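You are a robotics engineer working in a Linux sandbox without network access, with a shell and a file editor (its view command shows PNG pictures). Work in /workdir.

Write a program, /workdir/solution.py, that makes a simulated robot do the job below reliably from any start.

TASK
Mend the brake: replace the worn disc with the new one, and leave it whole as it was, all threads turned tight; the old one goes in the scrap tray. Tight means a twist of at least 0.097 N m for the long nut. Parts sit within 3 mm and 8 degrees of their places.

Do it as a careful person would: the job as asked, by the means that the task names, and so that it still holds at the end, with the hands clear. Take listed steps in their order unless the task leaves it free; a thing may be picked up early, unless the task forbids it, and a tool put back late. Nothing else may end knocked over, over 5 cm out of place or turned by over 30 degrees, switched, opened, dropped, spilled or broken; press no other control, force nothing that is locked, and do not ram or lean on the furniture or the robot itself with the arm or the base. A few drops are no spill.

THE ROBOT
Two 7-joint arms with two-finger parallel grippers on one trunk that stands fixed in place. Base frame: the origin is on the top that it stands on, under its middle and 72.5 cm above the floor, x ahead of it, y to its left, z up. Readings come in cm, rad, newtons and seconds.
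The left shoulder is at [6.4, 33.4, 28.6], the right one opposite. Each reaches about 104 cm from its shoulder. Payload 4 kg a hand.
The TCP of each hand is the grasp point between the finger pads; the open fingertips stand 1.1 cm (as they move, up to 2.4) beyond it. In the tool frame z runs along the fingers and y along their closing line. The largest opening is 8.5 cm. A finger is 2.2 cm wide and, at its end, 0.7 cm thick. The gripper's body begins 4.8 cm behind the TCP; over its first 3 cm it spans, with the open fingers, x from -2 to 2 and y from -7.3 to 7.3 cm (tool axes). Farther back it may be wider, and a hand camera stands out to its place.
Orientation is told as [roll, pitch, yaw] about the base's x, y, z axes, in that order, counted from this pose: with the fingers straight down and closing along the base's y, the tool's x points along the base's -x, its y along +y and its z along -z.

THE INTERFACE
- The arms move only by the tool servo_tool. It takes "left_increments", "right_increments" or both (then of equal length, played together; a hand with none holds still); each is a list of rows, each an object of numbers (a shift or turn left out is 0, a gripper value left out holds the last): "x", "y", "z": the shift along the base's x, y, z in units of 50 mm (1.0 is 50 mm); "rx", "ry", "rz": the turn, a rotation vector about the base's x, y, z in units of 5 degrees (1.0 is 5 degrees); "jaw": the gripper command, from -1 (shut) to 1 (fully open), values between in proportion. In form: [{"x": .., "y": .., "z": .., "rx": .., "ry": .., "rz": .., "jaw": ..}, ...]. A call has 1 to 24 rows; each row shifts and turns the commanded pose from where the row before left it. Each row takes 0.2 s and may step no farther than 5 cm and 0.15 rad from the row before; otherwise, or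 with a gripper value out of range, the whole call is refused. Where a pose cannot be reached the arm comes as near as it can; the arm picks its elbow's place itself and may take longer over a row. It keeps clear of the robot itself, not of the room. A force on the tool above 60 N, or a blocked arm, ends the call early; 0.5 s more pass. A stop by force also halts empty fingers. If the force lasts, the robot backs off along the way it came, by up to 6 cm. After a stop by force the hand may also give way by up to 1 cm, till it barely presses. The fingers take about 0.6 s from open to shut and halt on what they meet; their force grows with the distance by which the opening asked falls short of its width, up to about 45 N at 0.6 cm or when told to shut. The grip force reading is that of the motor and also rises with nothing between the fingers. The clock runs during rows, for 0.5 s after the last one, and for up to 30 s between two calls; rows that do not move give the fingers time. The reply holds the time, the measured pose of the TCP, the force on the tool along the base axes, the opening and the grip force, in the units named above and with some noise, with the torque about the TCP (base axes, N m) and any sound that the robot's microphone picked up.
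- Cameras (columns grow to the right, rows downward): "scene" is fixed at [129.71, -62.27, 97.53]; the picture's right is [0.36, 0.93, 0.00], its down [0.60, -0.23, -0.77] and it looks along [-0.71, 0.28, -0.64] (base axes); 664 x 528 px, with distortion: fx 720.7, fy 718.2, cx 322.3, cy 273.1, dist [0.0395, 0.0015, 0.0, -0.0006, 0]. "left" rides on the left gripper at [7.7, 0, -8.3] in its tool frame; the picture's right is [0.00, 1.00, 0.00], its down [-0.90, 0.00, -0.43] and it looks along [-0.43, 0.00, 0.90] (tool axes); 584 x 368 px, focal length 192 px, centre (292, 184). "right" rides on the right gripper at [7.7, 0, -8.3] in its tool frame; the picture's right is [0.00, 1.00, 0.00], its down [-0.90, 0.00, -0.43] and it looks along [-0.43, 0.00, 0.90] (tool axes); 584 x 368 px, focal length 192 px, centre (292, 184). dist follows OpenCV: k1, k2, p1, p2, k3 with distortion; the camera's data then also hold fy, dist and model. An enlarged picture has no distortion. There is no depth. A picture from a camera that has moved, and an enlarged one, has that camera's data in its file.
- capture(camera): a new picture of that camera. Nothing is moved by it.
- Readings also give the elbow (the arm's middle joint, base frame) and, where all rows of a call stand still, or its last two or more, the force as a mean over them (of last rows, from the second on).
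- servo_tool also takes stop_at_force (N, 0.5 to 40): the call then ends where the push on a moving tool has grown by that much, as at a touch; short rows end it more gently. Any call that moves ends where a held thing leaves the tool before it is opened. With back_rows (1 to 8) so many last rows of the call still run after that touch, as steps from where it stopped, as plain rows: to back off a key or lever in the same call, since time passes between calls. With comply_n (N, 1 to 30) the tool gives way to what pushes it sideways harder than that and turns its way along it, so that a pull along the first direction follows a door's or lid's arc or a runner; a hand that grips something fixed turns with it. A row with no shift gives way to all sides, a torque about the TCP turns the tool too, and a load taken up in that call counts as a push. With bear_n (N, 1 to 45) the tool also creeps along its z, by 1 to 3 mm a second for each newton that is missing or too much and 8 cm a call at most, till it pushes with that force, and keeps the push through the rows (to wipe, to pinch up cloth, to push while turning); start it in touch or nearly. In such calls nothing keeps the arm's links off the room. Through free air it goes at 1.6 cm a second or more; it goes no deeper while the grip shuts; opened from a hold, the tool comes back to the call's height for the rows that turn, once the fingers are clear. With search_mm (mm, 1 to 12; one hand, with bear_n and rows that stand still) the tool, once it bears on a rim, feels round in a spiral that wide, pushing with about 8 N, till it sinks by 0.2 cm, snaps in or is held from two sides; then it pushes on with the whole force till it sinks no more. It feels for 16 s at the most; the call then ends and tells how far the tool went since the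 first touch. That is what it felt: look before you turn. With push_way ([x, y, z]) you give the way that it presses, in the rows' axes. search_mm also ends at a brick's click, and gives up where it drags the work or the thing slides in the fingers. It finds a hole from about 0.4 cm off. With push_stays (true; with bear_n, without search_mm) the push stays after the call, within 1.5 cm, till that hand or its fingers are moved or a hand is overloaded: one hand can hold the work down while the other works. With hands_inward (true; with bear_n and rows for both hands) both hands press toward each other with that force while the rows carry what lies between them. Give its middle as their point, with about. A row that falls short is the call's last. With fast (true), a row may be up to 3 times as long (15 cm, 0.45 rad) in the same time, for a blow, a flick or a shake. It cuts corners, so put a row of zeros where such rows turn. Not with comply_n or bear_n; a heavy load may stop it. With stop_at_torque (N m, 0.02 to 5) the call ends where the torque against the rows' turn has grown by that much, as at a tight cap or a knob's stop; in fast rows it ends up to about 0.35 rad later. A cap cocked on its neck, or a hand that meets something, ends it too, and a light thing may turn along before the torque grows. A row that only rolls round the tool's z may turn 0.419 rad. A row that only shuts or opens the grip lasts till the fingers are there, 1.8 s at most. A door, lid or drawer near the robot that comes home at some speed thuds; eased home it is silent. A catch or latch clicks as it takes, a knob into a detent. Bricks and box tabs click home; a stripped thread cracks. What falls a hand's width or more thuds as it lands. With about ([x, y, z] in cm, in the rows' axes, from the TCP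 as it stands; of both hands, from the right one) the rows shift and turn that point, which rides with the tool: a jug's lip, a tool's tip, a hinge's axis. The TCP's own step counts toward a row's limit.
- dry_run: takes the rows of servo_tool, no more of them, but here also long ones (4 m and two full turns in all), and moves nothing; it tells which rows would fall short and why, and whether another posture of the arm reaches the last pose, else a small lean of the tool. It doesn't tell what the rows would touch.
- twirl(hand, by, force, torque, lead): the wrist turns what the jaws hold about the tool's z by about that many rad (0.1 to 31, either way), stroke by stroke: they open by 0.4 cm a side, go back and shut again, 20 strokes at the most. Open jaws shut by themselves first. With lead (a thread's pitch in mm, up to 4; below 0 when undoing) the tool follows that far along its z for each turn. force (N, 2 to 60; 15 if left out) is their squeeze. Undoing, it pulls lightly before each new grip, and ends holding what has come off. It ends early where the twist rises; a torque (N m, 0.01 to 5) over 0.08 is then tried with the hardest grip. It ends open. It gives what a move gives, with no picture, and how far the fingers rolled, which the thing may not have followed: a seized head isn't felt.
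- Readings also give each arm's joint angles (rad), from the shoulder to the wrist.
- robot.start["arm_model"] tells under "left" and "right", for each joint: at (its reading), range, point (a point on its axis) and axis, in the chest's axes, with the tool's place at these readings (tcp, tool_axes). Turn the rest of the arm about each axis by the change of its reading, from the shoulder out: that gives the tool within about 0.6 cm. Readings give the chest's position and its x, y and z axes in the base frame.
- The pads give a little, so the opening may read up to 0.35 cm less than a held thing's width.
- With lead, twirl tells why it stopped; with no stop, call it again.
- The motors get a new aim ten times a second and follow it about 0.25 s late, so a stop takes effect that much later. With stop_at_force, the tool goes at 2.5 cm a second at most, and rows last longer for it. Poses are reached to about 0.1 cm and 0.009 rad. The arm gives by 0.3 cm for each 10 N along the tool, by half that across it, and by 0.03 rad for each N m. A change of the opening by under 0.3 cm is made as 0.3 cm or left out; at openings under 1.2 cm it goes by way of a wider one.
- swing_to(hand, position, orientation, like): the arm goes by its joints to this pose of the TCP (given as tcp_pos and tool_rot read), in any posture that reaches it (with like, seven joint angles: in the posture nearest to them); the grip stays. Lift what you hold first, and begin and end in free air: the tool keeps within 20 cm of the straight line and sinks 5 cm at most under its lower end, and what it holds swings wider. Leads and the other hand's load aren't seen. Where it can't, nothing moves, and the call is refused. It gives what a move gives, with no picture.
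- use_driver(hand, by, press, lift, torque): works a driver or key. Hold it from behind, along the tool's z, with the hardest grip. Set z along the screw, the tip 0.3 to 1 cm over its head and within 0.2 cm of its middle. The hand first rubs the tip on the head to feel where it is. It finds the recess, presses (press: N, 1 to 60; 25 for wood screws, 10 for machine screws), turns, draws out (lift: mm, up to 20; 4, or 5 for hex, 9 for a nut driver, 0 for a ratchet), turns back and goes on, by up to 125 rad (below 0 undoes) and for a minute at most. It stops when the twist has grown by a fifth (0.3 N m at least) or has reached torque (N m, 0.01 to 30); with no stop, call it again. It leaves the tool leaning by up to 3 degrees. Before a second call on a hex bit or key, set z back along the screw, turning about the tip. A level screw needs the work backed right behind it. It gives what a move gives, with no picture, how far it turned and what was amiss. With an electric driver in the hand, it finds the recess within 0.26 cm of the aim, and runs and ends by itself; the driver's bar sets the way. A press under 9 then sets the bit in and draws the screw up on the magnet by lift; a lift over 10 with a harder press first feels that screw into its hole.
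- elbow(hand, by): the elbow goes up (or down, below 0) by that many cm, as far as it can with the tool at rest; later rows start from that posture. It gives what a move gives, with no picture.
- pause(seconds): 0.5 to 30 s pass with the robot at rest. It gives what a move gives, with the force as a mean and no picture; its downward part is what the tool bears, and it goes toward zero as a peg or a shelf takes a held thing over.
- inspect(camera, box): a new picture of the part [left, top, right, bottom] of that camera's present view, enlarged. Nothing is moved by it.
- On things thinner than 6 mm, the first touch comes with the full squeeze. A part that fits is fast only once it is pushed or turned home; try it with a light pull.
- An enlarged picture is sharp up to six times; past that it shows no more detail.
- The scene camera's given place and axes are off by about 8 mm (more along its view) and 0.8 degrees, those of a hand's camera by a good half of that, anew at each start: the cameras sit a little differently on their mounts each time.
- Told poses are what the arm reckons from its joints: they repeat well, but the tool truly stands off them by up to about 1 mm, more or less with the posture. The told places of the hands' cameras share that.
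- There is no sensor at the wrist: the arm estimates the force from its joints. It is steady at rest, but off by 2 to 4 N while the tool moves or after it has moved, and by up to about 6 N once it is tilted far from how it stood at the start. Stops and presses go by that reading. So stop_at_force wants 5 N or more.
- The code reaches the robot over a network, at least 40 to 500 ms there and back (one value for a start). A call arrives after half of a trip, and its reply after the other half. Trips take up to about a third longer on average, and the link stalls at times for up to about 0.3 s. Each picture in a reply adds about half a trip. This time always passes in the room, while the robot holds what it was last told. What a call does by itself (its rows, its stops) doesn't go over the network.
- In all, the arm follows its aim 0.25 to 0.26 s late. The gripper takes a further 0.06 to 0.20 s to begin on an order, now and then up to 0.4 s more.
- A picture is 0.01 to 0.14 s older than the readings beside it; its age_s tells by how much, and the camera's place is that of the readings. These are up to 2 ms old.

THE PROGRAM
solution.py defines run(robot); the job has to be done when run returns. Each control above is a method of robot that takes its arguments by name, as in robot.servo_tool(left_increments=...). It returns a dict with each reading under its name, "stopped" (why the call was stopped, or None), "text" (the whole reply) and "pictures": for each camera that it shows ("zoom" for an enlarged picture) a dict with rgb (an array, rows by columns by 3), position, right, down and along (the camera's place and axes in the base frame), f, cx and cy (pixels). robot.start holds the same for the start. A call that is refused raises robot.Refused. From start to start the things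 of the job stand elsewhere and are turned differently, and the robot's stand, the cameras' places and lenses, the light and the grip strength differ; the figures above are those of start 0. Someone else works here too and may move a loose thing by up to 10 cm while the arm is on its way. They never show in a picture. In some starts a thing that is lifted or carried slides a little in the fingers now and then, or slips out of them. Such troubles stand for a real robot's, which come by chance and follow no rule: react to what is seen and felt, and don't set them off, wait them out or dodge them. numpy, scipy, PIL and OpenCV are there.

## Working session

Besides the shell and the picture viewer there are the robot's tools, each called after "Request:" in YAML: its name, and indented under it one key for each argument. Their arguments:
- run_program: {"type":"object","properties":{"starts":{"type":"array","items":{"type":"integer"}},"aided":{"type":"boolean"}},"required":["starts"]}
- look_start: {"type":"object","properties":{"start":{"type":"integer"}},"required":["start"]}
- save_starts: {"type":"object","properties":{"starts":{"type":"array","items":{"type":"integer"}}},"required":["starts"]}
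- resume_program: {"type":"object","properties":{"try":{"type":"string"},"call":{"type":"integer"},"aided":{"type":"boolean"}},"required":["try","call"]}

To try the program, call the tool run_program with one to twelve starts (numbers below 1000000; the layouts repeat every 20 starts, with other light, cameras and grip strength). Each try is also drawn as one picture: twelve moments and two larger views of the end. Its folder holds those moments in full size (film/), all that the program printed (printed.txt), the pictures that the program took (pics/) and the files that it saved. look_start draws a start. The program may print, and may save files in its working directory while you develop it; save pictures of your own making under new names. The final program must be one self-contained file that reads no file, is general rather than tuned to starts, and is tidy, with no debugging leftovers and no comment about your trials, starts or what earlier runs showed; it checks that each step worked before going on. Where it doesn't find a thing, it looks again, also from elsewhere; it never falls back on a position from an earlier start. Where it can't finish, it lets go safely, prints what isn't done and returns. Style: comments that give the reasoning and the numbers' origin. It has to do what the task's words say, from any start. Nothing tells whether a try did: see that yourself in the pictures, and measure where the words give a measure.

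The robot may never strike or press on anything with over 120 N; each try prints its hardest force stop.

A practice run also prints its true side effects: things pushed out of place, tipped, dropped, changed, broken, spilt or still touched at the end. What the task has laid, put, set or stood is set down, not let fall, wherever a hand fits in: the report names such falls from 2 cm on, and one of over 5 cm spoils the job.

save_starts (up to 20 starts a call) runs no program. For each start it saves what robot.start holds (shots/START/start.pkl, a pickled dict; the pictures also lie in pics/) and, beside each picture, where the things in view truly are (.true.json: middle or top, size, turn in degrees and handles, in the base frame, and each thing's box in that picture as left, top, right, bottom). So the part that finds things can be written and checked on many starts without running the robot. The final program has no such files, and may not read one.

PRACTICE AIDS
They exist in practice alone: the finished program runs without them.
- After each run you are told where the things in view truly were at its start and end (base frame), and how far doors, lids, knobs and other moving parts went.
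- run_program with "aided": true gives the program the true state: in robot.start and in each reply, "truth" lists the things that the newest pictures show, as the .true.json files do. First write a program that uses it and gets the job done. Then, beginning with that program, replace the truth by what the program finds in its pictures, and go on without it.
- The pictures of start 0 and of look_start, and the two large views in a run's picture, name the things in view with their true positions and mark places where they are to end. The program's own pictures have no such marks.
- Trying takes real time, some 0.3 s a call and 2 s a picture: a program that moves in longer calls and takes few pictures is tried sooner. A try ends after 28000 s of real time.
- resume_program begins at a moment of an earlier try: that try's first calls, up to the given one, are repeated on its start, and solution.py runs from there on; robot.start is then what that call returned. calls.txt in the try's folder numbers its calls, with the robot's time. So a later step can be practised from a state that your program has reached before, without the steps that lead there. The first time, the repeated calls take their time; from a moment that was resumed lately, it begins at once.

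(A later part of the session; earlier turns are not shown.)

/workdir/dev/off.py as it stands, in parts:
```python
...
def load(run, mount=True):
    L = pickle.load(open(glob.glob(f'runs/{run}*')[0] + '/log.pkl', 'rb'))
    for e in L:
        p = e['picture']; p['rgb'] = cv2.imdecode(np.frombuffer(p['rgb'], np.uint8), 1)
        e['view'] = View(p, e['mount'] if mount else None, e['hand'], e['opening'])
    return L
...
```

View /workdir/start0/pics/000_scene.png

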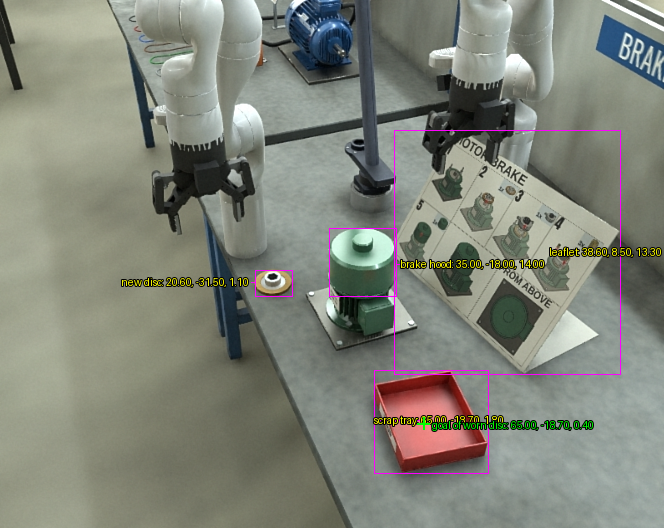

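```bash
cd /workdir && ls runs | tr '\n' ' '; echo; ls runs/016_start10; cat runs/016_start10/log.txt | cut -c1-230 | sed -n 1,110p
```

```text
002_start5 003_start5 004_start8 005_start8 006_start8 007_start8 008_start8 009_start8 010_start8 011_start8 012_start0 012_start1 012_start11 012_start15 012_start17 012_start2 012_start6 012_start9 013_start0 013_start1 013_start2 013_start3 013_start4 013_start5 013_start6 013_start7 013_start8 013_start9 014_start10 014_start11 014_start12 014_start13 014_start14 014_start15 014_start16 014_start17 014_start18 014_start19 015_start0 015_start11 015_start5 015_start8 016_start1 016_start10 016_start11 016_start12 016_start15 016_start17 016_start2 016_start3 016_start4 016_start6 016_start7 016_start9 017_start10 018_start10 019_start10 
calls.txt
film
film.png
log.pkl
log.txt
pics
printed.txt
solution.py
  #1 8s swing<rest<visit n0  p[45.4,26.02,46.05] r[0.002,0.002,2.965] F[-0.4,-1.9,-0.8] o8.51 q[0.2,0.2,0.0,1.1,-0.0,1.8,0.0]  
  #2 16s swing<visit<survey n0  p[54.97,-17.99,37.97] r[0.0,-0.002,-2.842] F[-0.2,0.2,0.8] o8.51 q[0.3,0.5,0.0,1.0,-0.0,1.7,0.0]  
   look 0 sight_hood [('new', (35.1, -12.0, 1.1), 48.0, 0), ('hood', (55.0, -18.0, 14.0), 0.0, 0)]
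     locate ([55.43,-17.85,9.96]@[0.0,0.0,0.0],0.90)
  #4 20s go<visit<survey n12  p[55.43,-17.9,38.02] r[-0.003,0.0,2.134] F[-0.3,0.4,0.7] o8.51 q[0.4,0.5,0.3,1.0,-0.1,1.7,-1.2]  
   look 1 visit 
  #6 22s go<visit<survey n7  p[55.47,-17.91,25.01] r[-0.004,0.0,2.138] F[0.5,0.0,0.4] o8.51 q[0.4,0.5,0.3,1.3,-0.1,1.3,-1.2]  
   look 2 sight_hood [('tray', (83.8, -12.1, 1.8), 1.0, 0)]
     locate ([55.32,-18.29,9.95]@[0.0,0.0,0.0],0.88)
  #8 26s go<visit<survey n12  p[49.77,-19.62,28.02] r[0.004,0.003,-2.843] F[-0.3,1.6,0.6] o8.51 q[0.3,0.4,-0.0,1.5,0.0,1.3,-0.0]  
   look 3 sight_hood 
     locate ([55.46,-17.87,9.94]@[0.0,0.0,0.0],0.94)
  #10 30s go<visit<survey n12  p[55.48,-17.87,23.99] r[-0.002,-0.002,-1.543] F[0.4,1.6,0.3] o8.51 q[0.1,0.6,-0.3,1.3,0.2,1.3,1.2]  
   look 4 sight_hood 
     locate ([55.09,-17.59,9.97]@[0.0,0.0,0.0],0.90)
  #12 32s go<rise<visit n7  p[55.41,-17.87,38.01] r[-0.002,0.0,-1.545] F[1.2,1.7,1.6] o8.51 q[0.1,0.5,-0.3,0.9,0.2,1.7,1.2]  
   look 5 visit 
     locate ([54.91,-18.11,0.0]@[0.1,0.0,0.0],0.94)
 spot(new disc) -> True [35.29,-12.04,0.0]@[-10.8,0.0,0.0]
 spot(scrap tray) -> True [83.86,-11.98,0.0]@[1.5,0.0,0.0]
 visit() -> True 
 best_grip(hood) -> [0.0,0.0,9.45]@[-165.0,0.0,0.0] 
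  #14 37s travel<pick<take_off n13  p[55.14,-18.03,24.19] r[0.0,0.0,-2.881] F[0.7,1.4,1.3] o5.41 q[0.3,0.5,-0.0,1.3,0.0,1.3,-0.0]  
   look 6 sight 
     locate ([55.14,-18.0,9.7]@[0.0,0.0,0.0],0.86)
  #16 38s go<pick<take_off n1  p[55.13,-18.01,22.22] r[0.0,0.001,-2.88] F[0.0,1.5,0.5] o5.45 q[0.3,0.6,-0.0,1.4,0.0,1.2,-0.0]  
  #17 40s lower<pick<take_off n8 {'stop_at_force': 6.0} p[55.16,-18.02,19.17] r[0.0,0.001,-2.88] F[-0.4,1.2,1.8] o5.41 q[0.3,0.6,-0.0,1.4,0.0,1.1,-0.0]  
  #18 42s jaw<pick<take_off n1  p[55.14,-17.95,19.19] r[-0.002,0.001,-2.88] F[-0.3,1.5,1.8] o3.75 q[0.3,0.6,-0.0,1.4,0.0,1.1,-0.0]  
 pick(hood) -> True 
  #19 45s go<lift<take_off n13  p[55.16,-18.01,25.47] r[-0.002,0.001,-2.88] F[0.7,1.3,-0.4] o3.75 q[0.3,0.5,-0.0,1.3,0.0,1.3,-0.0]  ['heard: pop']
   look 7 check_grasp [('hood', (55.0, -18.1, 20.3), 0.0, 0)]
 check_grasp() -> None (0.09,0.00,0.88,[0.07,0.07,-9.5]@[165.0,0.2,-0.2]) grasp [0.02,0.0,-9.49]@[165.0,0.0,-0.1]
 parking() -> [36.91,-25.11,0.0]@[0.0,0.0,0.0] 
  #21 49s travel<set_down<park n16  p[36.92,-25.13,10.94] r[-0.002,0.0,-2.88] F[-0.7,1.3,-1.4] o3.73 q[0.2,0.4,-0.0,2.2,0.0,0.6,-0.0]  
   look 8 check_grasp [('hood', (37.6, -24.9, 5.9), 2.0, 16)]
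 check_grasp() -> None (2.07,0.28,0.81,[-2.03,-0.03,-9.24]@[164.3,-15.1,4.8]) grasp [-2.03,-0.03,-9.24]@[164.3,-15.1,4.8]
  #23 51s go<set_down<park n5  p[37.45,-24.83,10.19] r[0.013,-0.278,-2.882] F[1.2,0.6,0.2] o3.73 q[0.2,0.5,-0.0,1.9,0.0,0.9,-0.0]  
  #24 53s lower<set_down<park n10 {'stop_at_force': 6.0} p[37.47,-24.92,9.39] r[0.013,-0.276,-2.882] F[0.6,0.1,-0.4] o3.73 q[0.2,0.6,-0.0,1.9,0.0,0.9,-0.0] stopped in row 8 (right hand): the force on the tool changed by as much as
  #25 55s lower<set_down<park n6 {'stop_at_force': 6.0} p[37.44,-24.92,9.36] r[0.013,-0.276,-2.882] F[0.4,1.2,1.2] o3.73 q[0.2,0.6,-0.0,1.9,0.0,0.9,-0.0] stopped in row 4 (right hand): the force on the tool changed by as much as w
  #26 56s jaw<let_go<set_down n1  p[37.44,-24.92,9.36] r[0.013,-0.276,-2.882] F[0.8,0.7,1.0] o5.36 q[0.2,0.6,-0.0,1.9,0.0,0.9,-0.0]  
  #27 58s go<let_go<set_down n6  p[37.44,-24.89,14.37] r[0.014,-0.274,-2.881] F[0.1,-0.8,0.1] o5.36 q[0.2,0.5,-0.0,1.9,0.0,1.1,-0.0]  
 set_down() -> True 
   look 9 sight [('hood', (36.8, -25.1, 4.3), 3.0, 0)]
     locate ([36.94,-25.13,0.0]@[0.0,0.0,0.0],0.90)
 take_off(hood) -> None 
  #29 61s travel<uncover<find_clamp n12  p[54.88,-18.08,21.52] r[0.0,0.005,-2.844] F[0.3,0.8,1.9] o8.51 q[0.3,0.6,-0.0,1.4,0.0,1.2,-0.0]  
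   look 10 uncover [('magnet', (55.0, -17.0, 13.3), 0.0, 0), ('nut', (55.0, -13.0, 14.4), 0.0, 0), ('nut', (50.7, -20.5, 14.4), 0.0, 0), ('nut', (59.3, -20.5, 14.4), 0.0, 0), ('disc', (55.0, -18.0, 11.6), 0.0, 0)]
     locate ([55.15,-17.97,11.35]@[0.2,0.0,0.0],0.74)
     locate ([55.14,-13.0,13.35]@[0.6,0.0,0.0],0.92)
     locate ([50.84,-20.47,13.35]@[-0.4,0.0,0.0],0.82)
     locate ([59.46,-20.43,13.35]@[-1.1,0.0,0.0],0.88)
 best_grip(long nut 1) -> [0.0,0.0,3.25]@[180.0,0.0,0.0] 
  #31 64s travel<pick<take_off n7  p[55.07,-13.0,21.57] r[-0.002,0.004,-3.131] F[1.6,1.1,0.7] o2.44 q[0.4,0.6,0.0,1.3,-0.0,1.2,-0.4]  
   look 11 sight 
     locate ([55.11,-13.03,13.35]@[-0.4,0.0,0.0],0.90)
  #33 65s go<pick<take_off n1  p[55.1,-13.01,19.63] r[-0.002,0.005,3.134] F[0.1,1.4,1.4] o2.44 q[0.4,0.6,0.0,1.4,-0.0,1.2,-0.4]  
  #34 67s lower<pick<take_off n8 {'stop_at_force': 6.0} p[55.1,-13.04,16.62] r[-0.002,0.003,3.136] F[0.9,1.1,1.0] o2.44 q[0.4,0.6,0.0,1.4,-0.0,1.1,-0.4]  
  #35 68s jaw<pick<take_off n1  p[55.1,-12.98,16.63] r[-0.003,0.003,3.136] F[0.9,2.5,0.6] o1.29 q[0.4,0.6,0.0,1.4,-0.0,1.1,-0.4]  
 pick(long nut 1) -> True 
  #36 142s twirl<unscrew<take_off n0 {'by': -31,'lead': -1.25} p[55.08,-12.94,17.04] r[0.002,-0.009,0.686] F[0.5,0.3,0.8] o2.12 q[-0.1,0.8,-0.9,1.4,0.7,1.2,2.9]  ['fingers rolled: -16.406', 'strokes: 6']
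  #37 209s twirl<unscrew<take_off n0 {'by': -31,'lead': -1.25} p[55.03,-13.01,17.27] r[0.011,-0.002,0.686] F[-0.3,0.2,1.5] o2.12 q[-0.1,0.8,-0.9,1.4,0.7,1.3,3.0]  ['fingers rolled: -12.566', 'strokes: 5']
  #38 258s twirl<unscrew<take_off n0 {'by': -31,'lead': -1.25} p[55.03,-12.95,18.11] r[0.002,0.0,0.681] F[0.0,0.5,0.8] o1.31 q[-0.1,0.8,-0.9,1.4,0.6,1.3,3.0] it has come off its thread and is still held ['fingers rolled: -9.425', 
  #39 259s go<lift<take_off n2  p[55.04,-12.92,19.28] r[0.002,0.0,0.681] F[0.8,0.9,1.3] o1.31 q[-0.1,0.8,-0.9,1.4,0.6,1.3,3.0]  
   look 12 check_grasp [('nut', (55.0, -13.0, 16.8), 39.0, 0)]
 check_grasp() -> None (0.13,0.04,0.91,[-0.08,-0.02,-3.35]@[1.0,-2.0,0.4]) grasp [-0.0,-0.0,-3.25]@[0.0,0.0,0.0]
 parking() -> [68.91,-22.11,0.0]@[180.0,0.0,0.0] 
  #41 265s travel<set_down<park n24  p[65.63,-19.34,15.76] r[0.002,0.002,-2.185] F[-0.5,0.2,0.6] o1.31 q[0.1,0.9,-0.2,1.0,0.2,1.3,0.6]  
  #42 268s travel<set_down<park n9  p[68.89,-22.07,4.69] r[0.002,0.0,-3.136] F[0.5,1.2,1.8] o1.31 q[0.2,1.0,0.0,1.0,0.0,1.1,-0.2]  
   look 13 check_grasp [('nut', (68.9, -22.1, 2.2), -179.0, 0)]
 check_grasp() -> None (0.28,0.01,0.93,[-0.1,0.02,-3.51]@[0.4,0.5,-0.3]) grasp [-0.0,-0.0,-3.25]@[0.0,0.0,0.0]
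  #44 269s go<set_down<park n1  p[68.93,-22.07,3.91] r[0.002,0.0,-3.135] F[-0.2,0.6,1.7] o1.31 q[0.2,1.0,0.0,1.0,0.0,1.1,-0.2]  
  #45 272s lower<set_down<park n10 {'stop_at_force': 6.0} p[68.96,-22.09,3.45] r[0.002,0.002,-3.135] F[0.9,0.6,2.0] o1.31 q[0.2,1.0,0.0,1.0,-0.0,1.1,-0.2] stopped in row 8 (right hand): the force on the tool changed by as much as 
  #46 273s lower<set_down<park n7 {'stop_at_force': 6.0} p[68.95,-22.09,3.45] r[0.002,0.002,3.14] F[1.0,1.2,2.0] o1.31 q[0.2,1.0,0.0,1.0,-0.0,1.1,-0.2] stopped in row 5 (right hand): the force on the tool changed by as much as was
  #47 274s jaw<let_go<set_down n1  p[68.95,-22.09,3.45] r[0.002,0.002,3.14] F[0.7,1.2,1.5] o2.44 q[0.2,1.0,0.0,1.0,-0.0,1.1,-0.2]  
  #48 276s go<let_go<set_down n6  p[68.93,-22.13,8.44] r[0.002,0.002,3.14] F[0.9,1.1,1.8] o2.44 q[0.2,1.0,0.0,1.0,-0.0,1.2,-0.2]  
 set_down() -> True 
   look 14 sight [('nut', (68.9, -22.1, 1.0), -180.0, 0)]
     locate ([69.12,-22.11,0.0]@[-177.2,0.0,0.0],0.93)
 take_off(long nut 1) -> None 
 best_grip(long nut 2) -> [0.0,0.0,3.25]@[180.0,0.0,0.0] 
  #50 280s travel<pick<take_off n14  p[50.79,-20.45,21.61] r[-0.005,-0.002,3.133] F[0.5,0.1,0.8] o2.44 q[0.3,0.5,-0.0,1.6,0.0,1.1,-0.3]  
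   look 15 sight 
     locate ([50.82,-20.54,13.35]@[0.3,0.0,0.0],0.90)
  #52 281s go<pick<take_off n1  p[50.78,-20.59,19.59] r[-0.006,-0.004,-3.136] F[1.1,0.1,1.1] o2.44 q[0.3,0.5,-0.0,1.6,0.0,1.1,-0.3]  
  #53 284s lower<pick<take_off n8 {'stop_at_force': 6.0} p[50.78,-20.55,16.56] r[-0.006,-0.004,-3.136] F[0.0,0.9,1.5] o2.44 q[0.3,0.5,-0.0,1.7,0.0,1.0,-0.3]  
  #54 285s jaw<pick<take_off n1  p[50.78,-20.49,16.55] r[-0.006,-0.002,-3.136] F[-0.2,3.2,1.3] o1.29 q[0.3,0.5,-0.0,1.7,0.0,1.0,-0.3]  
 pick(long nut 2) -> True 
  #55 360s twirl<unscrew<take_off n0 {'by': -31,'lead': -1.25} p[50.67,-20.5,16.88] r[-0.005,0.0,0.878] F[0.1,1.1,1.3] o2.12 q[-0.4,0.8,-1.2,1.6,0.8,1.3,3.0]  ['fingers rolled: -16.581', 'strokes: 6']
  #56 427s twirl<unscrew<take_off n0 {'by': -31,'lead': -1.25} p[50.7,-20.53,17.2] r[0.002,-0.005,0.878] F[0.1,0.9,1.2] o2.12 q[-0.4,0.8,-1.2,1.6,0.8,1.2,3.1]  ['fingers rolled: -12.566', 'strokes: 5']
  #57 476s twirl<unscrew<take_off n0 {'by': -31,'lead': -1.25} p[50.75,-20.51,17.85] r[0.005,-0.011,0.875] F[0.6,0.6,1.1] o1.31 q[-0.4,0.9,-1.3,1.6,0.9,1.3,3.0] it has come off its thread and is still held ['fingers rolled: -9.425
  #58 477s go<lift<take_off n5  p[50.71,-20.48,19.31] r[0.005,-0.011,0.875] F[-0.6,1.1,1.2] o1.31 q[-0.4,0.9,-1.3,1.6,0.9,1.4,3.0]  
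   look 16 check_grasp [('nut', (50.7, -20.6, 17.0), 51.0, 0)]
 check_grasp() -> None (0.09,0.01,0.96,[-0.06,-0.04,-3.29]@[0.1,0.5,0.4]) grasp [-0.0,-0.0,-3.25]@[0.0,0.0,0.0]
 parking() -> [68.91,-14.11,0.0]@[-150.0,0.0,0.0] 
  #60 483s travel<set_down<park n24  p[65.4,-15.39,17.2] r[0.004,-0.005,-1.932] F[0.4,0.6,0.9] o1.31 q[0.1,0.9,-0.6,1.0,0.5,1.4,0.7]  
  #61 485s travel<set_down<park n7  p[68.84,-14.13,4.8] r[0.0,0.0,-2.614] F[-0.2,1.1,0.8] o1.31 q[0.1,1.1,-0.4,0.9,0.4,1.2,0.0]  
   look 17 check_grasp [('nut', (68.8, -14.1, 2.5), -149.0, 0)]
 check_grasp() -> None (0.17,0.01,0.92,[-0.17,0.02,-3.25]@[-0.1,-0.8,-0.3]) grasp [-0.0,-0.0,-3.25]@[0.0,0.0,0.0]
  #63 486s go<set_down<park n1  p[68.84,-14.11,4.18] r[0.0,0.0,-2.614] F[0.7,0.4,1.4] o1.31 q[0.1,1.1,-0.4,0.9,0.4,1.2,0.0]  
  #64 489s lower<set_down<park n10 {'stop_at_force': 6.0} p[68.95,-14.08,3.3] r[0.0,0.0,-2.613] F[0.7,-0.3,2.1] o1.31 q[0.1,1.1,-0.4,0.9,0.4,1.2,0.0] stopped in row 10 (right hand): the force on the tool changed by as much as was 
  #65 491s lower<set_down<park n6 {'stop_at_force': 6.0} p[68.9,-14.12,3.3] r[0.0,0.002,-2.613] F[0.6,0.0,2.9] o1.31 q[0.1,1.1,-0.4,0.9,0.4,1.2,0.0] stopped in row 5 (right hand): the force on the tool changed by as much as was as
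  #66 492s jaw<let_go<set_down n1  p[68.91,-14.11,3.29] r[0.0,0.002,-2.621] F[0.8,0.1,1.9] o2.44 q[0.1,1.1,-0.4,0.9,0.4,1.2,0.0]  
  #67 494s go<let_go<set_down n6  p[68.85,-14.09,8.33] r[0.0,0.004,-2.621] F[-0.4,1.1,0.9] o2.44 q[0.1,1.1,-0.4,0.9,0.4,1.2,0.0]  
 set_down() -> True 
   look 18 sight [('nut', (68.9, -14.1, 1.0), -150.0, 0)]
     locate ([69.06,-14.12,0.0]@[-150.0,0.0,0.0],0.92)
 take_off(long nut 2) -> None 
 best_grip(long nut 3) -> [0.0,0.0,3.25]@[180.0,0.0,0.0] 
  #69 497s travel<pick<take_off n11  p[59.44,-20.46,21.62] r[0.0,0.0,3.122] F[0.4,1.6,1.4] o2.44 q[0.1,0.7,-0.3,1.2,0.2,1.3,-0.4]  
   look 19 sight 
```

```bash
cd /workdir && cat runs/016_start10/log.txt | cut -c1-250 | sed -n '150,215p;262,300p'; cat runs/016_start10/printed.txt | head -30
```

```text
 check_grasp() -> None (0.13,0.02,0.96,[-0.07,0.09,-5.13]@[165.0,-0.7,0.0]) grasp [0.0,0.0,-5.07]@[164.8,0.3,-0.3]
  #97 727s go<set_down<park n1  p[73.85,-30.14,5.88] r[-0.009,0.009,-2.873] F[0.9,1.3,-5.1] o3.96 q[0.0,1.1,-0.0,0.8,0.0,1.2,0.2]  
  #98 730s lower<set_down<park n10 {'stop_at_force': 6.0} p[73.83,-30.14,5.1] r[-0.009,0.007,-2.871] F[-0.7,1.1,-3.3] o3.96 q[0.0,1.1,-0.0,0.8,0.0,1.2,0.2] stopped in row 9 (right hand): the force on the tool changed by as much as was asked; the comm
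  #99 731s lower<set_down<park n6 {'stop_at_force': 6.0} p[73.85,-30.17,5.08] r[-0.005,0.007,-2.873] F[-0.6,0.6,-2.6] o3.96 q[0.0,1.1,-0.0,0.8,0.0,1.2,0.2] stopped in row 5 (right hand): the force on the tool changed by as much as was asked; the comm
  #100 732s jaw<let_go<set_down n1  p[73.83,-30.1,5.08] r[-0.005,0.007,-2.873] F[-1.3,0.7,1.1] o5.59 q[0.0,1.1,-0.0,0.8,0.0,1.2,0.2]  
  #101 734s go<let_go<set_down n6  p[73.82,-30.15,10.14] r[-0.005,0.009,-2.873] F[0.8,1.1,-0.9] o5.59 q[0.0,1.1,-0.0,0.7,0.0,1.3,0.2]  
 set_down() -> True 
   look 26 sight [('magnet', (73.8, -29.2, 2.0), 1.0, 0)]
     locate ([73.92,-30.17,0.0]@[0.9,0.0,0.0],0.80)
 take_off(magnet) -> None 
  #103 738s travel<uncover<scrap n14  p[54.84,-18.13,21.58] r[0.002,0.002,-2.848] F[0.0,0.4,1.0] o8.51 q[0.3,0.6,-0.1,1.4,0.0,1.2,-0.0]  
   look 27 uncover 
     locate ([55.16,-17.99,10.5]@[0.5,0.0,0.0],0.78)
 best_grip(worn disc) -> [-0.29,-0.17,3.53]@[-150.0,20.0,0.0] 
  #105 741s travel<pick<take n7  p[54.89,-18.14,18.97] r[-0.001,0.344,-2.616] F[-0.2,0.7,2.9] o4.99 q[0.1,0.4,-0.2,1.8,-0.0,0.6,0.3]  
   look 28 sight 
     locate ([55.14,-18.0,10.5]@[-1.0,0.0,0.0],0.90)
  #107 742s go<pick<take n1  p[54.77,-18.15,17.09] r[0.0,0.349,-2.637] F[-0.6,1.2,2.1] o4.99 q[0.1,0.4,-0.2,1.9,-0.0,0.5,0.3]  
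  #108 744s lower<pick<take n8 {'stop_at_force': 6.0} p[54.82,-18.17,14.09] r[0.0,0.349,-2.637] F[-1.4,1.7,1.3] o4.99 q[0.1,0.5,-0.2,1.9,-0.0,0.4,0.3]  
  #109 745s jaw<pick<take n1  p[54.81,-18.15,14.09] r[-0.001,0.349,-2.637] F[-1.3,2.0,2.0] o3.4 q[0.1,0.5,-0.2,1.9,-0.0,0.4,0.3]  
 pick(worn disc) -> True 
  #110 748s go<lift<take n12  p[54.81,-18.21,19.63] r[0.0,0.349,-2.637] F[-0.4,0.3,0.7] o3.4 q[0.1,0.4,-0.2,1.8,-0.0,0.6,0.3]  
   look 29 check_grasp [('disc', (55.0, -18.1, 17.1), 0.0, 0)]
 check_grasp() -> None (0.04,0.02,0.96,[0.88,0.03,-3.48]@[148.5,18.2,-10.9]) grasp [0.89,0.0,-3.5]@[148.5,17.2,-10.3]
 best_target() -> [81.66,-12.03,0.4]@[-28.5,0.0,0.0] 
  #112 752s travel<scrap n16  p[81.26,-12.12,11.99] r[-0.001,0.349,-3.119] F[-0.3,1.6,0.5] o3.4 q[0.3,1.1,0.1,0.7,0.0,1.0,-0.3]  
   look 30 sight [('disc', (81.6, -12.2, 9.5), -28.0, 0)]
     locate ([83.95,-12.05,0.0]@[1.8,0.0,0.0],0.61)
  #114 755s travel<set_down<scrap n7  p[81.39,-12.16,5.42] r[-0.001,0.349,-3.119] F[-0.4,-0.1,0.6] o3.4 q[0.3,1.2,0.1,0.8,0.0,0.9,-0.3]  
   look 31 check_grasp [('disc', (81.6, -12.2, 2.9), -28.0, 0)]
 check_grasp() -> None (0.07,0.02,0.98,[0.9,0.06,-3.47]@[149.4,17.5,-10.3]) grasp [0.89,0.0,-3.5]@[148.5,17.2,-10.3]
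  #116 756s go<set_down<scrap n1  p[81.39,-12.19,4.83] r[-0.001,0.349,-3.119] F[-0.2,0.9,0.8] o3.4 q[0.3,1.2,0.1,0.8,0.0,0.9,-0.3]  
  #117 758s lower<set_down<scrap n10 {'stop_at_force': 6.0} p[81.43,-12.13,3.99] r[-0.002,0.351,-3.119] F[-0.1,1.2,2.0] o3.4 q[0.3,1.2,0.1,0.8,0.0,0.9,-0.3] stopped in row 9 (right hand): the force on the tool changed by as much as was asked; the com
  #118 760s lower<set_down<scrap n6 {'stop_at_force': 6.0} p[81.38,-12.13,3.99] r[-0.004,0.351,-3.119] F[-0.9,0.5,2.6] o3.4 q[0.3,1.2,0.1,0.8,0.0,0.8,-0.3] stopped in row 6 (right hand): the force on the tool changed by as much as was asked; the comm
  #119 761s jaw<let_go<set_down n1  p[81.33,-12.19,3.97] r[-0.004,0.351,-3.11] F[-0.5,1.7,1.1] o4.99 q[0.3,1.2,0.1,0.8,0.0,0.8,-0.3]  
  #120 763s go<let_go<set_down n6  p[81.32,-12.16,9.03] r[-0.004,0.351,-3.11] F[-0.4,0.6,0.9] o4.99 q[0.3,1.1,0.1,0.8,0.0,0.9,-0.3]  
 set_down() -> True 
   look 32 sight [('disc', (81.7, -12.1, 1.5), -27.0, 0)]
     locate ([81.76,-12.11,0.4]@[-26.4,0.0,0.0],0.96)
 scrap() -> None 
 best_grip(new disc) -> [0.0,0.0,3.3]@[-90.0,0.0,0.0] 
  #122 769s travel<pick<take n24  p[35.31,-12.0,8.31] r[0.007,-0.002,-1.759] F[1.1,1.3,0.8] o4.99 q[0.4,0.5,-0.3,2.1,0.3,0.6,0.5]  
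   look 33 sight 
     locate ([35.27,-11.92,0.0]@[-13.5,0.0,0.0],0.90)
  #124 771s go<pick<take n1  p[35.28,-11.86,6.33] r[0.002,-0.007,-1.803] F[0.0,0.0,0.4] o4.99 q[0.4,0.6,-0.3,2.1,0.3,0.5,0.4]  
  #125 773s lower<pick<take n8 {'stop_at_force': 6.0} p[35.29,-11.89,3.3] r[0.002,-0.009,-1.803] F[0.3,1.9,1.6] o4.99 q[0.5,0.6,-0.2,2.1,0.3,0.4,0.4]  
  #126 775s jaw<pick<take n1  p[35.3,-11.89,3.34] r[0.005,-0.003,-1.806] F[-0.1,0.7,0.5] o3.4 q[0.5,0.6,-0.2,2.1,0.3,0.4,0.4]  
 pick(new disc) -> True 
  #127 776s go<lift<take n5  p[35.31,-11.93,4.82] r[0.007,-0.003,-1.808] F[-0.6,0.8,-0.5] o3.4 q[0.4,0.6,-0.2,2.1,0.3,0.5,0.4]  
   look 34 check_grasp [('new', (35.3, -12.1, 2.5), 48.0, 0)]
 check_grasp() -> None (0.13,0.03,0.99,[0.11,0.07,-3.42]@[91.3,0.4,-0.8]) grasp [0.03,0.0,-3.34]@[90.0,0.3,0.2]
 best_target() -> [55.12,-17.97,10.5]@[-61.0,0.0,0.0] 
  #129 780s travel<put_on n16  p[55.16,-17.88,20.28] r[0.007,-0.009,-2.634] F[-0.6,-0.1,-0.9] o3.4 q[0.2,0.6,-0.1,1.4,0.1,1.2,0.2]  
   look 35 check_grasp [('new', (55.0, -18.0, 18.0), 1.0, 0)]
 check_grasp() -> None (0.09,0.02,0.98,[0.08,0.06,-3.39]@[91.0,0.3,-0.8]) grasp [0.03,0.0,-3.34]@[90.0,0.3,0.2]
  #131 782s go<put_on n1  p[55.19,-17.91,18.95] r[0.007,-0.009,-2.634] F[-0.2,1.2,0.6] o3.4 q[0.2,0.6,-0.1,1.4,0.1,1.1,0.2]  
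  #132 786s lower<put_on n20 {'stop_at_force': 6.0} p[55.19,-17.91,13.84] r[0.007,-0.009,-2.634] F[-0.3,1.7,2.6] o3.4 q[0.2,0.7,-0.1,1.5,0.1,1.0,0.1] stopped in row 20 (right hand): the force on the tool changed by as much as was asked; the commanded
  #133 788s lower<put_on n2 {'stop_at_force': 6.0} p[55.17,-17.92,13.84] r[0.005,-0.002,-2.634] F[-0.4,2.3,2.5] o3.4 q[0.2,0.6,-0.1,1.5,0.1,1.0,0.1] stopped in row 2 (right hand): the force on the tool changed by as much as was asked; the commanded p
  #134 789s jaw<let_go<put_on n1  p[55.17,-17.92,13.84] r[0.005,-0.002,-2.634] F[-0.3,2.2,2.3] o4.99 q[0.2,0.6,-0.1,1.5,0.1,1.0,0.1]  
  #135 790s go<let_go<put_on n6  p[55.18,-17.89,18.85] r[0.005,0.0,-2.634] F[-0.2,0.9,0.5] o4.99 q[0.2,0.6,-0.1,1.4,0.1,1.1,0.2]  
   look 36 sight [('new', (55.0, -18.0, 11.6), 1.0, 0)]
     locate ([55.16,-17.99,10.5]@[-58.5,0.0,0.0],0.91)
 put_on(new disc) -> None 
 best_grip(magnet) -> [0.0,0.0,5.05]@[-165.0,0.0,0.0] 
  #137 794s travel<pick<take n15  p[73.93,-30.1,10.14] r[0.005,0.0,-2.869] F[0.1,1.0,1.3] o5.59 q[0.0,1.1,-0.0,0.7,0.0,1.3,0.2]  
   look 37 sight 
   look 44 sight [('nut', (55.0, -13.0, 14.3), 157.0, 0)]
     locate ([55.1,-13.02,13.35]@[156.2,0.0,0.0],0.87)
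 put_on(long nut 1) -> None 
 best_grip(long nut 2) -> [0.0,0.0,3.25]@[0.0,0.0,0.0] 
  #173 1019s travel<pick<take n12  p[69.03,-14.11,8.21] r[0.0,-0.007,-2.62] F[-0.2,1.3,1.4] o2.44 q[0.3,1.0,-0.1,0.9,0.1,1.2,0.2]  
   look 45 sight 
     locate ([69.03,-14.1,-0.0]@[-149.7,0.0,0.0],0.92)
  #175 1020s go<pick<take n1  p[69.1,-14.14,6.26] r[0.002,-0.005,-2.622] F[-0.1,-0.2,1.3] o2.44 q[0.3,1.1,-0.1,0.9,0.1,1.2,0.2]  
  #176 1021s go<pick<take n1  p[68.99,-14.1,6.24] r[-0.002,0.004,-2.611] F[-0.1,0.8,0.7] o2.44 q[0.2,1.1,-0.1,0.9,0.1,1.2,0.2]  
  #177 1023s lower<pick<take n8 {'stop_at_force': 6.0} p[68.96,-14.1,3.2] r[-0.002,0.002,-2.613] F[-1.0,1.0,1.3] o2.44 q[0.2,1.1,-0.1,0.9,0.1,1.1,0.2]  
  #178 1024s jaw<pick<take n1  p[68.97,-14.1,3.22] r[-0.002,0.002,-2.613] F[-0.9,0.8,1.7] o1.29 q[0.2,1.1,-0.1,0.9,0.1,1.1,0.2]  
 pick(long nut 2) -> True 
  #179 1026s go<lift<take n5  p[68.96,-14.05,4.76] r[-0.002,0.004,-2.613] F[0.2,1.8,1.7] o1.29 q[0.2,1.1,-0.1,0.9,0.1,1.1,0.2]  
   look 46 check_grasp [('nut', (68.9, -14.1, 2.5), -150.0, 0)]
 check_grasp() -> None (0.10,0.02,0.87,[-0.04,0.05,-3.3]@[0.0,0.7,-0.4]) grasp [-0.04,0.0,-3.22]@[-0.0,-0.1,0.1]
 best_target() -> [50.82,-20.47,13.35]@[-179.7,0.0,0.0] 
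  #181 1030s travel<put_on n16  p[50.74,-20.4,20.15] r[-0.003,0.005,-3.128] F[0.6,-0.3,0.4] o1.29 q[0.3,0.5,-0.0,1.6,0.0,1.1,-0.3]  
   look 47 check_grasp [('nut', (50.7, -20.4, 17.9), -179.0, 0)]
 check_grasp() -> None (0.11,0.02,0.92,[-0.03,0.02,-3.32]@[-0.1,1.0,-0.2]) grasp [-0.04,0.0,-3.22]@[-0.0,-0.1,0.1]
  #183 1031s go<put_on n1  p[50.68,-20.46,18.81] r[-0.003,0.005,-3.126] F[-0.1,1.1,1.3] o1.29 q[0.3,0.5,-0.0,1.6,0.0,1.0,-0.3]  
  #184 1033s lower<put_on n8 {'stop_at_force': 6.0} p[50.72,-20.51,17.33] r[-0.003,0.005,-3.128] F[1.0,0.1,2.5] o1.29 q[0.3,0.5,-0.0,1.7,0.0,1.0,-0.3] stopped in row 8 (right hand): the force on the tool changed by as much as was asked; the commanded
  #185 1034s lower<put_on n2 {'stop_at_force': 6.0} p[50.72,-20.51,17.33] r[-0.003,0.005,-3.137] F[0.2,-0.1,2.3] o1.29 q[0.3,0.5,-0.0,1.7,0.0,1.0,-0.3] stopped in row 2 (right hand): the force on the tool changed by as much as was asked; the commande
  #186 1097s twirl<tighten<put_on n0 {'by': 31,'lead': 1.25,'torque': 0.2} p[50.65,-20.46,16.96] r[-0.007,-0.002,-0.352] F[-0.7,0.2,2.6] o2.12 q[1.0,0.8,1.3,1.7,-0.8,1.3,-3.1]  ['fingers rolled: 16.057', 'strokes: 6']
  #187 1167s twirl<tighten<put_on n0 {'by': 31,'lead': 1.25,'torque': 0.2} p[50.65,-20.5,16.76] r[0.007,0.004,-0.351] F[0.6,0.9,0.4] o2.12 q[1.0,0.8,1.2,1.7,-0.8,1.3,-3.1]  ['fingers rolled: 15.708', 'strokes: 6']
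  #188 1206s twirl<tighten<put_on n0 {'by': 31,'lead': 1.25,'torque': 0.2} p[50.7,-20.49,16.69] r[0.005,-0.005,0.649] F[-0.4,0.5,0.6] o2.12 q[0.8,0.6,0.9,1.7,-0.6,1.1,-2.2] the twist at the wrist rose to the torque asked for ['fingers rolled: 5.62', 
  #189 1207s jaw<tighten<put_on n1  p[50.7,-20.49,16.69] r[0.004,-0.004,0.649] F[0.0,0.3,0.6] o1.29 q[0.8,0.6,0.9,1.7,-0.6,1.1,-2.2]  
  #190 1208s jaw<let_go<put_on n1  p[50.7,-20.49,16.69] r[0.005,-0.004,0.649] F[-0.3,0.5,0.6] o2.44 q[0.8,0.6,0.9,1.7,-0.6,1.1,-2.2]  
  #191 1210s go<let_go<put_on n6  p[50.7,-20.5,21.7] r[0.004,-0.005,0.649] F[-1.7,0.0,0.9] o2.44 q[0.9,0.6,1.0,1.6,-0.5,1.2,-2.3]  
   look 48 sight [('nut', (50.7, -20.5, 14.3), 157.0, 0)]
     locate ([50.73,-20.47,13.35]@[159.3,0.0,0.0],0.87)
 put_on(long nut 2) -> None 
 best_grip(long nut 3) -> [0.0,0.0,3.25]@[0.0,0.0,0.0] 
  #193 1215s travel<pick<take n24  p[63.97,-4.45,9.05] r[0.0,-0.002,-2.679] F[-1.0,0.6,0.8] o2.44 q[0.5,1.0,0.2,0.9,-0.1,1.2,0.1]  
  #194 1216s travel<pick<take n2  p[64.24,-4.09,8.3] r[0.0,-0.002,-2.625] F[0.0,1.6,0.9] o2.44 q[0.5,1.0,0.1,0.9,-0.1,1.2,0.1]  
   look 49 sight 
     locate ([64.17,-4.11,-0.0]@[-149.3,0.0,0.0],0.93)
  #196 1218s go<pick<take n1  p[64.2,-4.14,6.35] r[0.0,0.0,-2.601] F[-1.0,1.0,0.6] o2.44 q[0.5,1.0,0.1,1.0,-0.1,1.2,0.2]  
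  #197 1219s go<pick<take n1  p[64.12,-4.07,6.22] r[0.0,0.0,-2.601] F[-0.6,0.2,2.1] o2.44 q[0.5,1.0,0.1,1.0,-0.1,1.2,0.2]  
  #198 1221s lower<pick<take n8 {'stop_at_force': 6.0} p[64.13,-4.06,3.2] r[0.0,0.0,-2.61] F[-0.4,1.5,1.0] o2.44 q[0.5,1.1,0.1,1.0,-0.1,1.1,0.1]  
```

```bash
cd /workdir && python3 - <<'E'
import json,pickle
s=pickle.load(open('shots/0/start.pkl','rb'))
print(s.keys())
print(json.dumps(json.load(open('shots/0/pics/000_scene.true.json')),indent=0)[:2500].replace('\n',' '))
E
cat dev/x.py; grep -h "heard\|snap" runs/01[789]*/log.txt | cut -c1-260
```

```text
dict_keys(['stopped', 'text', 'time', 'left_tcp_pos', 'left_tool_rot', 'left_ft_force', 'left_torque', 'left_opening', 'left_grip_force', 'left_joint angles', 'left_elbow', 'right_tcp_pos', 'right_tool_rot', 'right_ft_force', 'right_torque', 'right_opening', 'right_grip_force', 'right_joint angles', 'right_elbow', 'chest position', 'chest axes', 'pictures', 'arm_model'])
{ "time_s": 0.0, "things": [ { "name": "new disc", "centre": [ 20.6, -31.5, 1.1 ], "size": [ 7.6, 7.6, 2.1 ], "yaw": -94.0, "tilt": 0, "foot_top_z": [ 0.0, 2.1 ], "box": [ 255, 270, 292, 296 ] }, { "name": "brake hood", "centre": [ 35.0, -18.0, 14.0 ], "size": [ 12.5, 12.5, 8.6 ], "yaw": 0.0, "tilt": 0, "foot_top_z": [ 9.7, 18.3 ], "box": [ 329, 228, 396, 296 ] }, { "name": "scrap tray", "top": [ 65.0, -18.7, 0.4 ], "size": [ 14.8, 12.8 ], "yaw": -8.0 }, { "name": "leaflet", "centre": [ 38.6, 8.5, 13.3 ], "size": [ 42.0, 19.3, 26.5 ], "yaw": 10.0, "tilt": 0, "foot_top_z": [ 0.0, 26.5 ], "box": [ 394, 130, 620, 374 ] }, { "name": "scrap tray", "centre": [ 65.0, -18.7, 1.8 ], "size": [ 16.0, 14.0, 3.5 ], "yaw": -8.0, "tilt": 0, "foot_top_z": [ 0.0, 3.5 ], "box": [ 374, 370, 488, 473 ] } ] }

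def run(robot):
    robot = _Spy(robot)
    start = dict(_pk.load(open('/workdir/shots/10/start.pkl', 'rb')))
    class R:
        def __getattr__(s, n): return getattr(robot, n)
    r = R(); r.start = start
    job = Job(r); arm = job.arm = job.arms[1]; arm.mount = np.array([-0.014814961425981708, 0.2794370353816167, 0.4004760541277906, 0.002713667500509934, 0.0016638578469159468, -0.001621761535071745])
    arm.call('pause', seconds=0.5); arm.aim = arm.pose
    eye = np.array([8.27, -71.26, 76.15])
    scene = View(start['pictures']['scene'])
    from PIL import Image
    for part, where in ((job.magnet, pose((73.92, -30.17, 0), 0.016)), (job.new, pose((35.29, -12.04, 0), -0.19)), (job.nuts[0], pose((69.06, -14.12, 0), np.radians(-150)))):
        yaw = np.radians(-150)
        hand = where @ hold(part, yaw - yaw_of(where), 0)
        arm.rise(20); arm.go(at_height(hand, 25), opening=wide_for(part)); arm.go(shifted(hand, UP * 3)); arm.lower(hand); arm.jaw(0)
        arm.rise(25)
        P = np.array([38.0, -42, 48])
        to = (eye - P) / np.linalg.norm(eye - P)
        b = np.arctan2(to[1], to[0])
        arm.go(pose((45, -38, 40), yaw))
        goal = pose(P, b + np.pi, 0) @ pose((0, 0, 0), 0, 1.95)
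        arm.call('swing_to', hand='right', position=P.tolist(), orientation=Rotation.from_matrix(goal[:3, :3]).as_euler('xyz').tolist())
        c = scene.project(carried(arm.pose, UP * -(part.grip_z - 1)))
        h = 110 if part.shape is not NUT else 56
        box = [int(c[0] - h), int(c[1] - h * 0.8), int(c[0] + h), int(c[1] + h * 0.8)]
        box = [max(0, box[0]), max(0, box[1]), min(scene.rgb.shape[1], box[2]), min(scene.rgb.shape[0], box[3])]
        Image.fromarray(robot.inspect(camera='scene', box=box)['pictures']['zoom']['rgb']).save(f'u_{part.name[:3]}.png')
        arm.swing(pose((45, -38, 40), yaw)); arm.go(at_height(hand, 24))
        arm.go(shifted(hand, UP * 1)); arm.lower(shifted(hand, UP * -0.3)); arm.jaw(wide_for(part)); arm.aim = arm.pose
    arm.rise(20)
```

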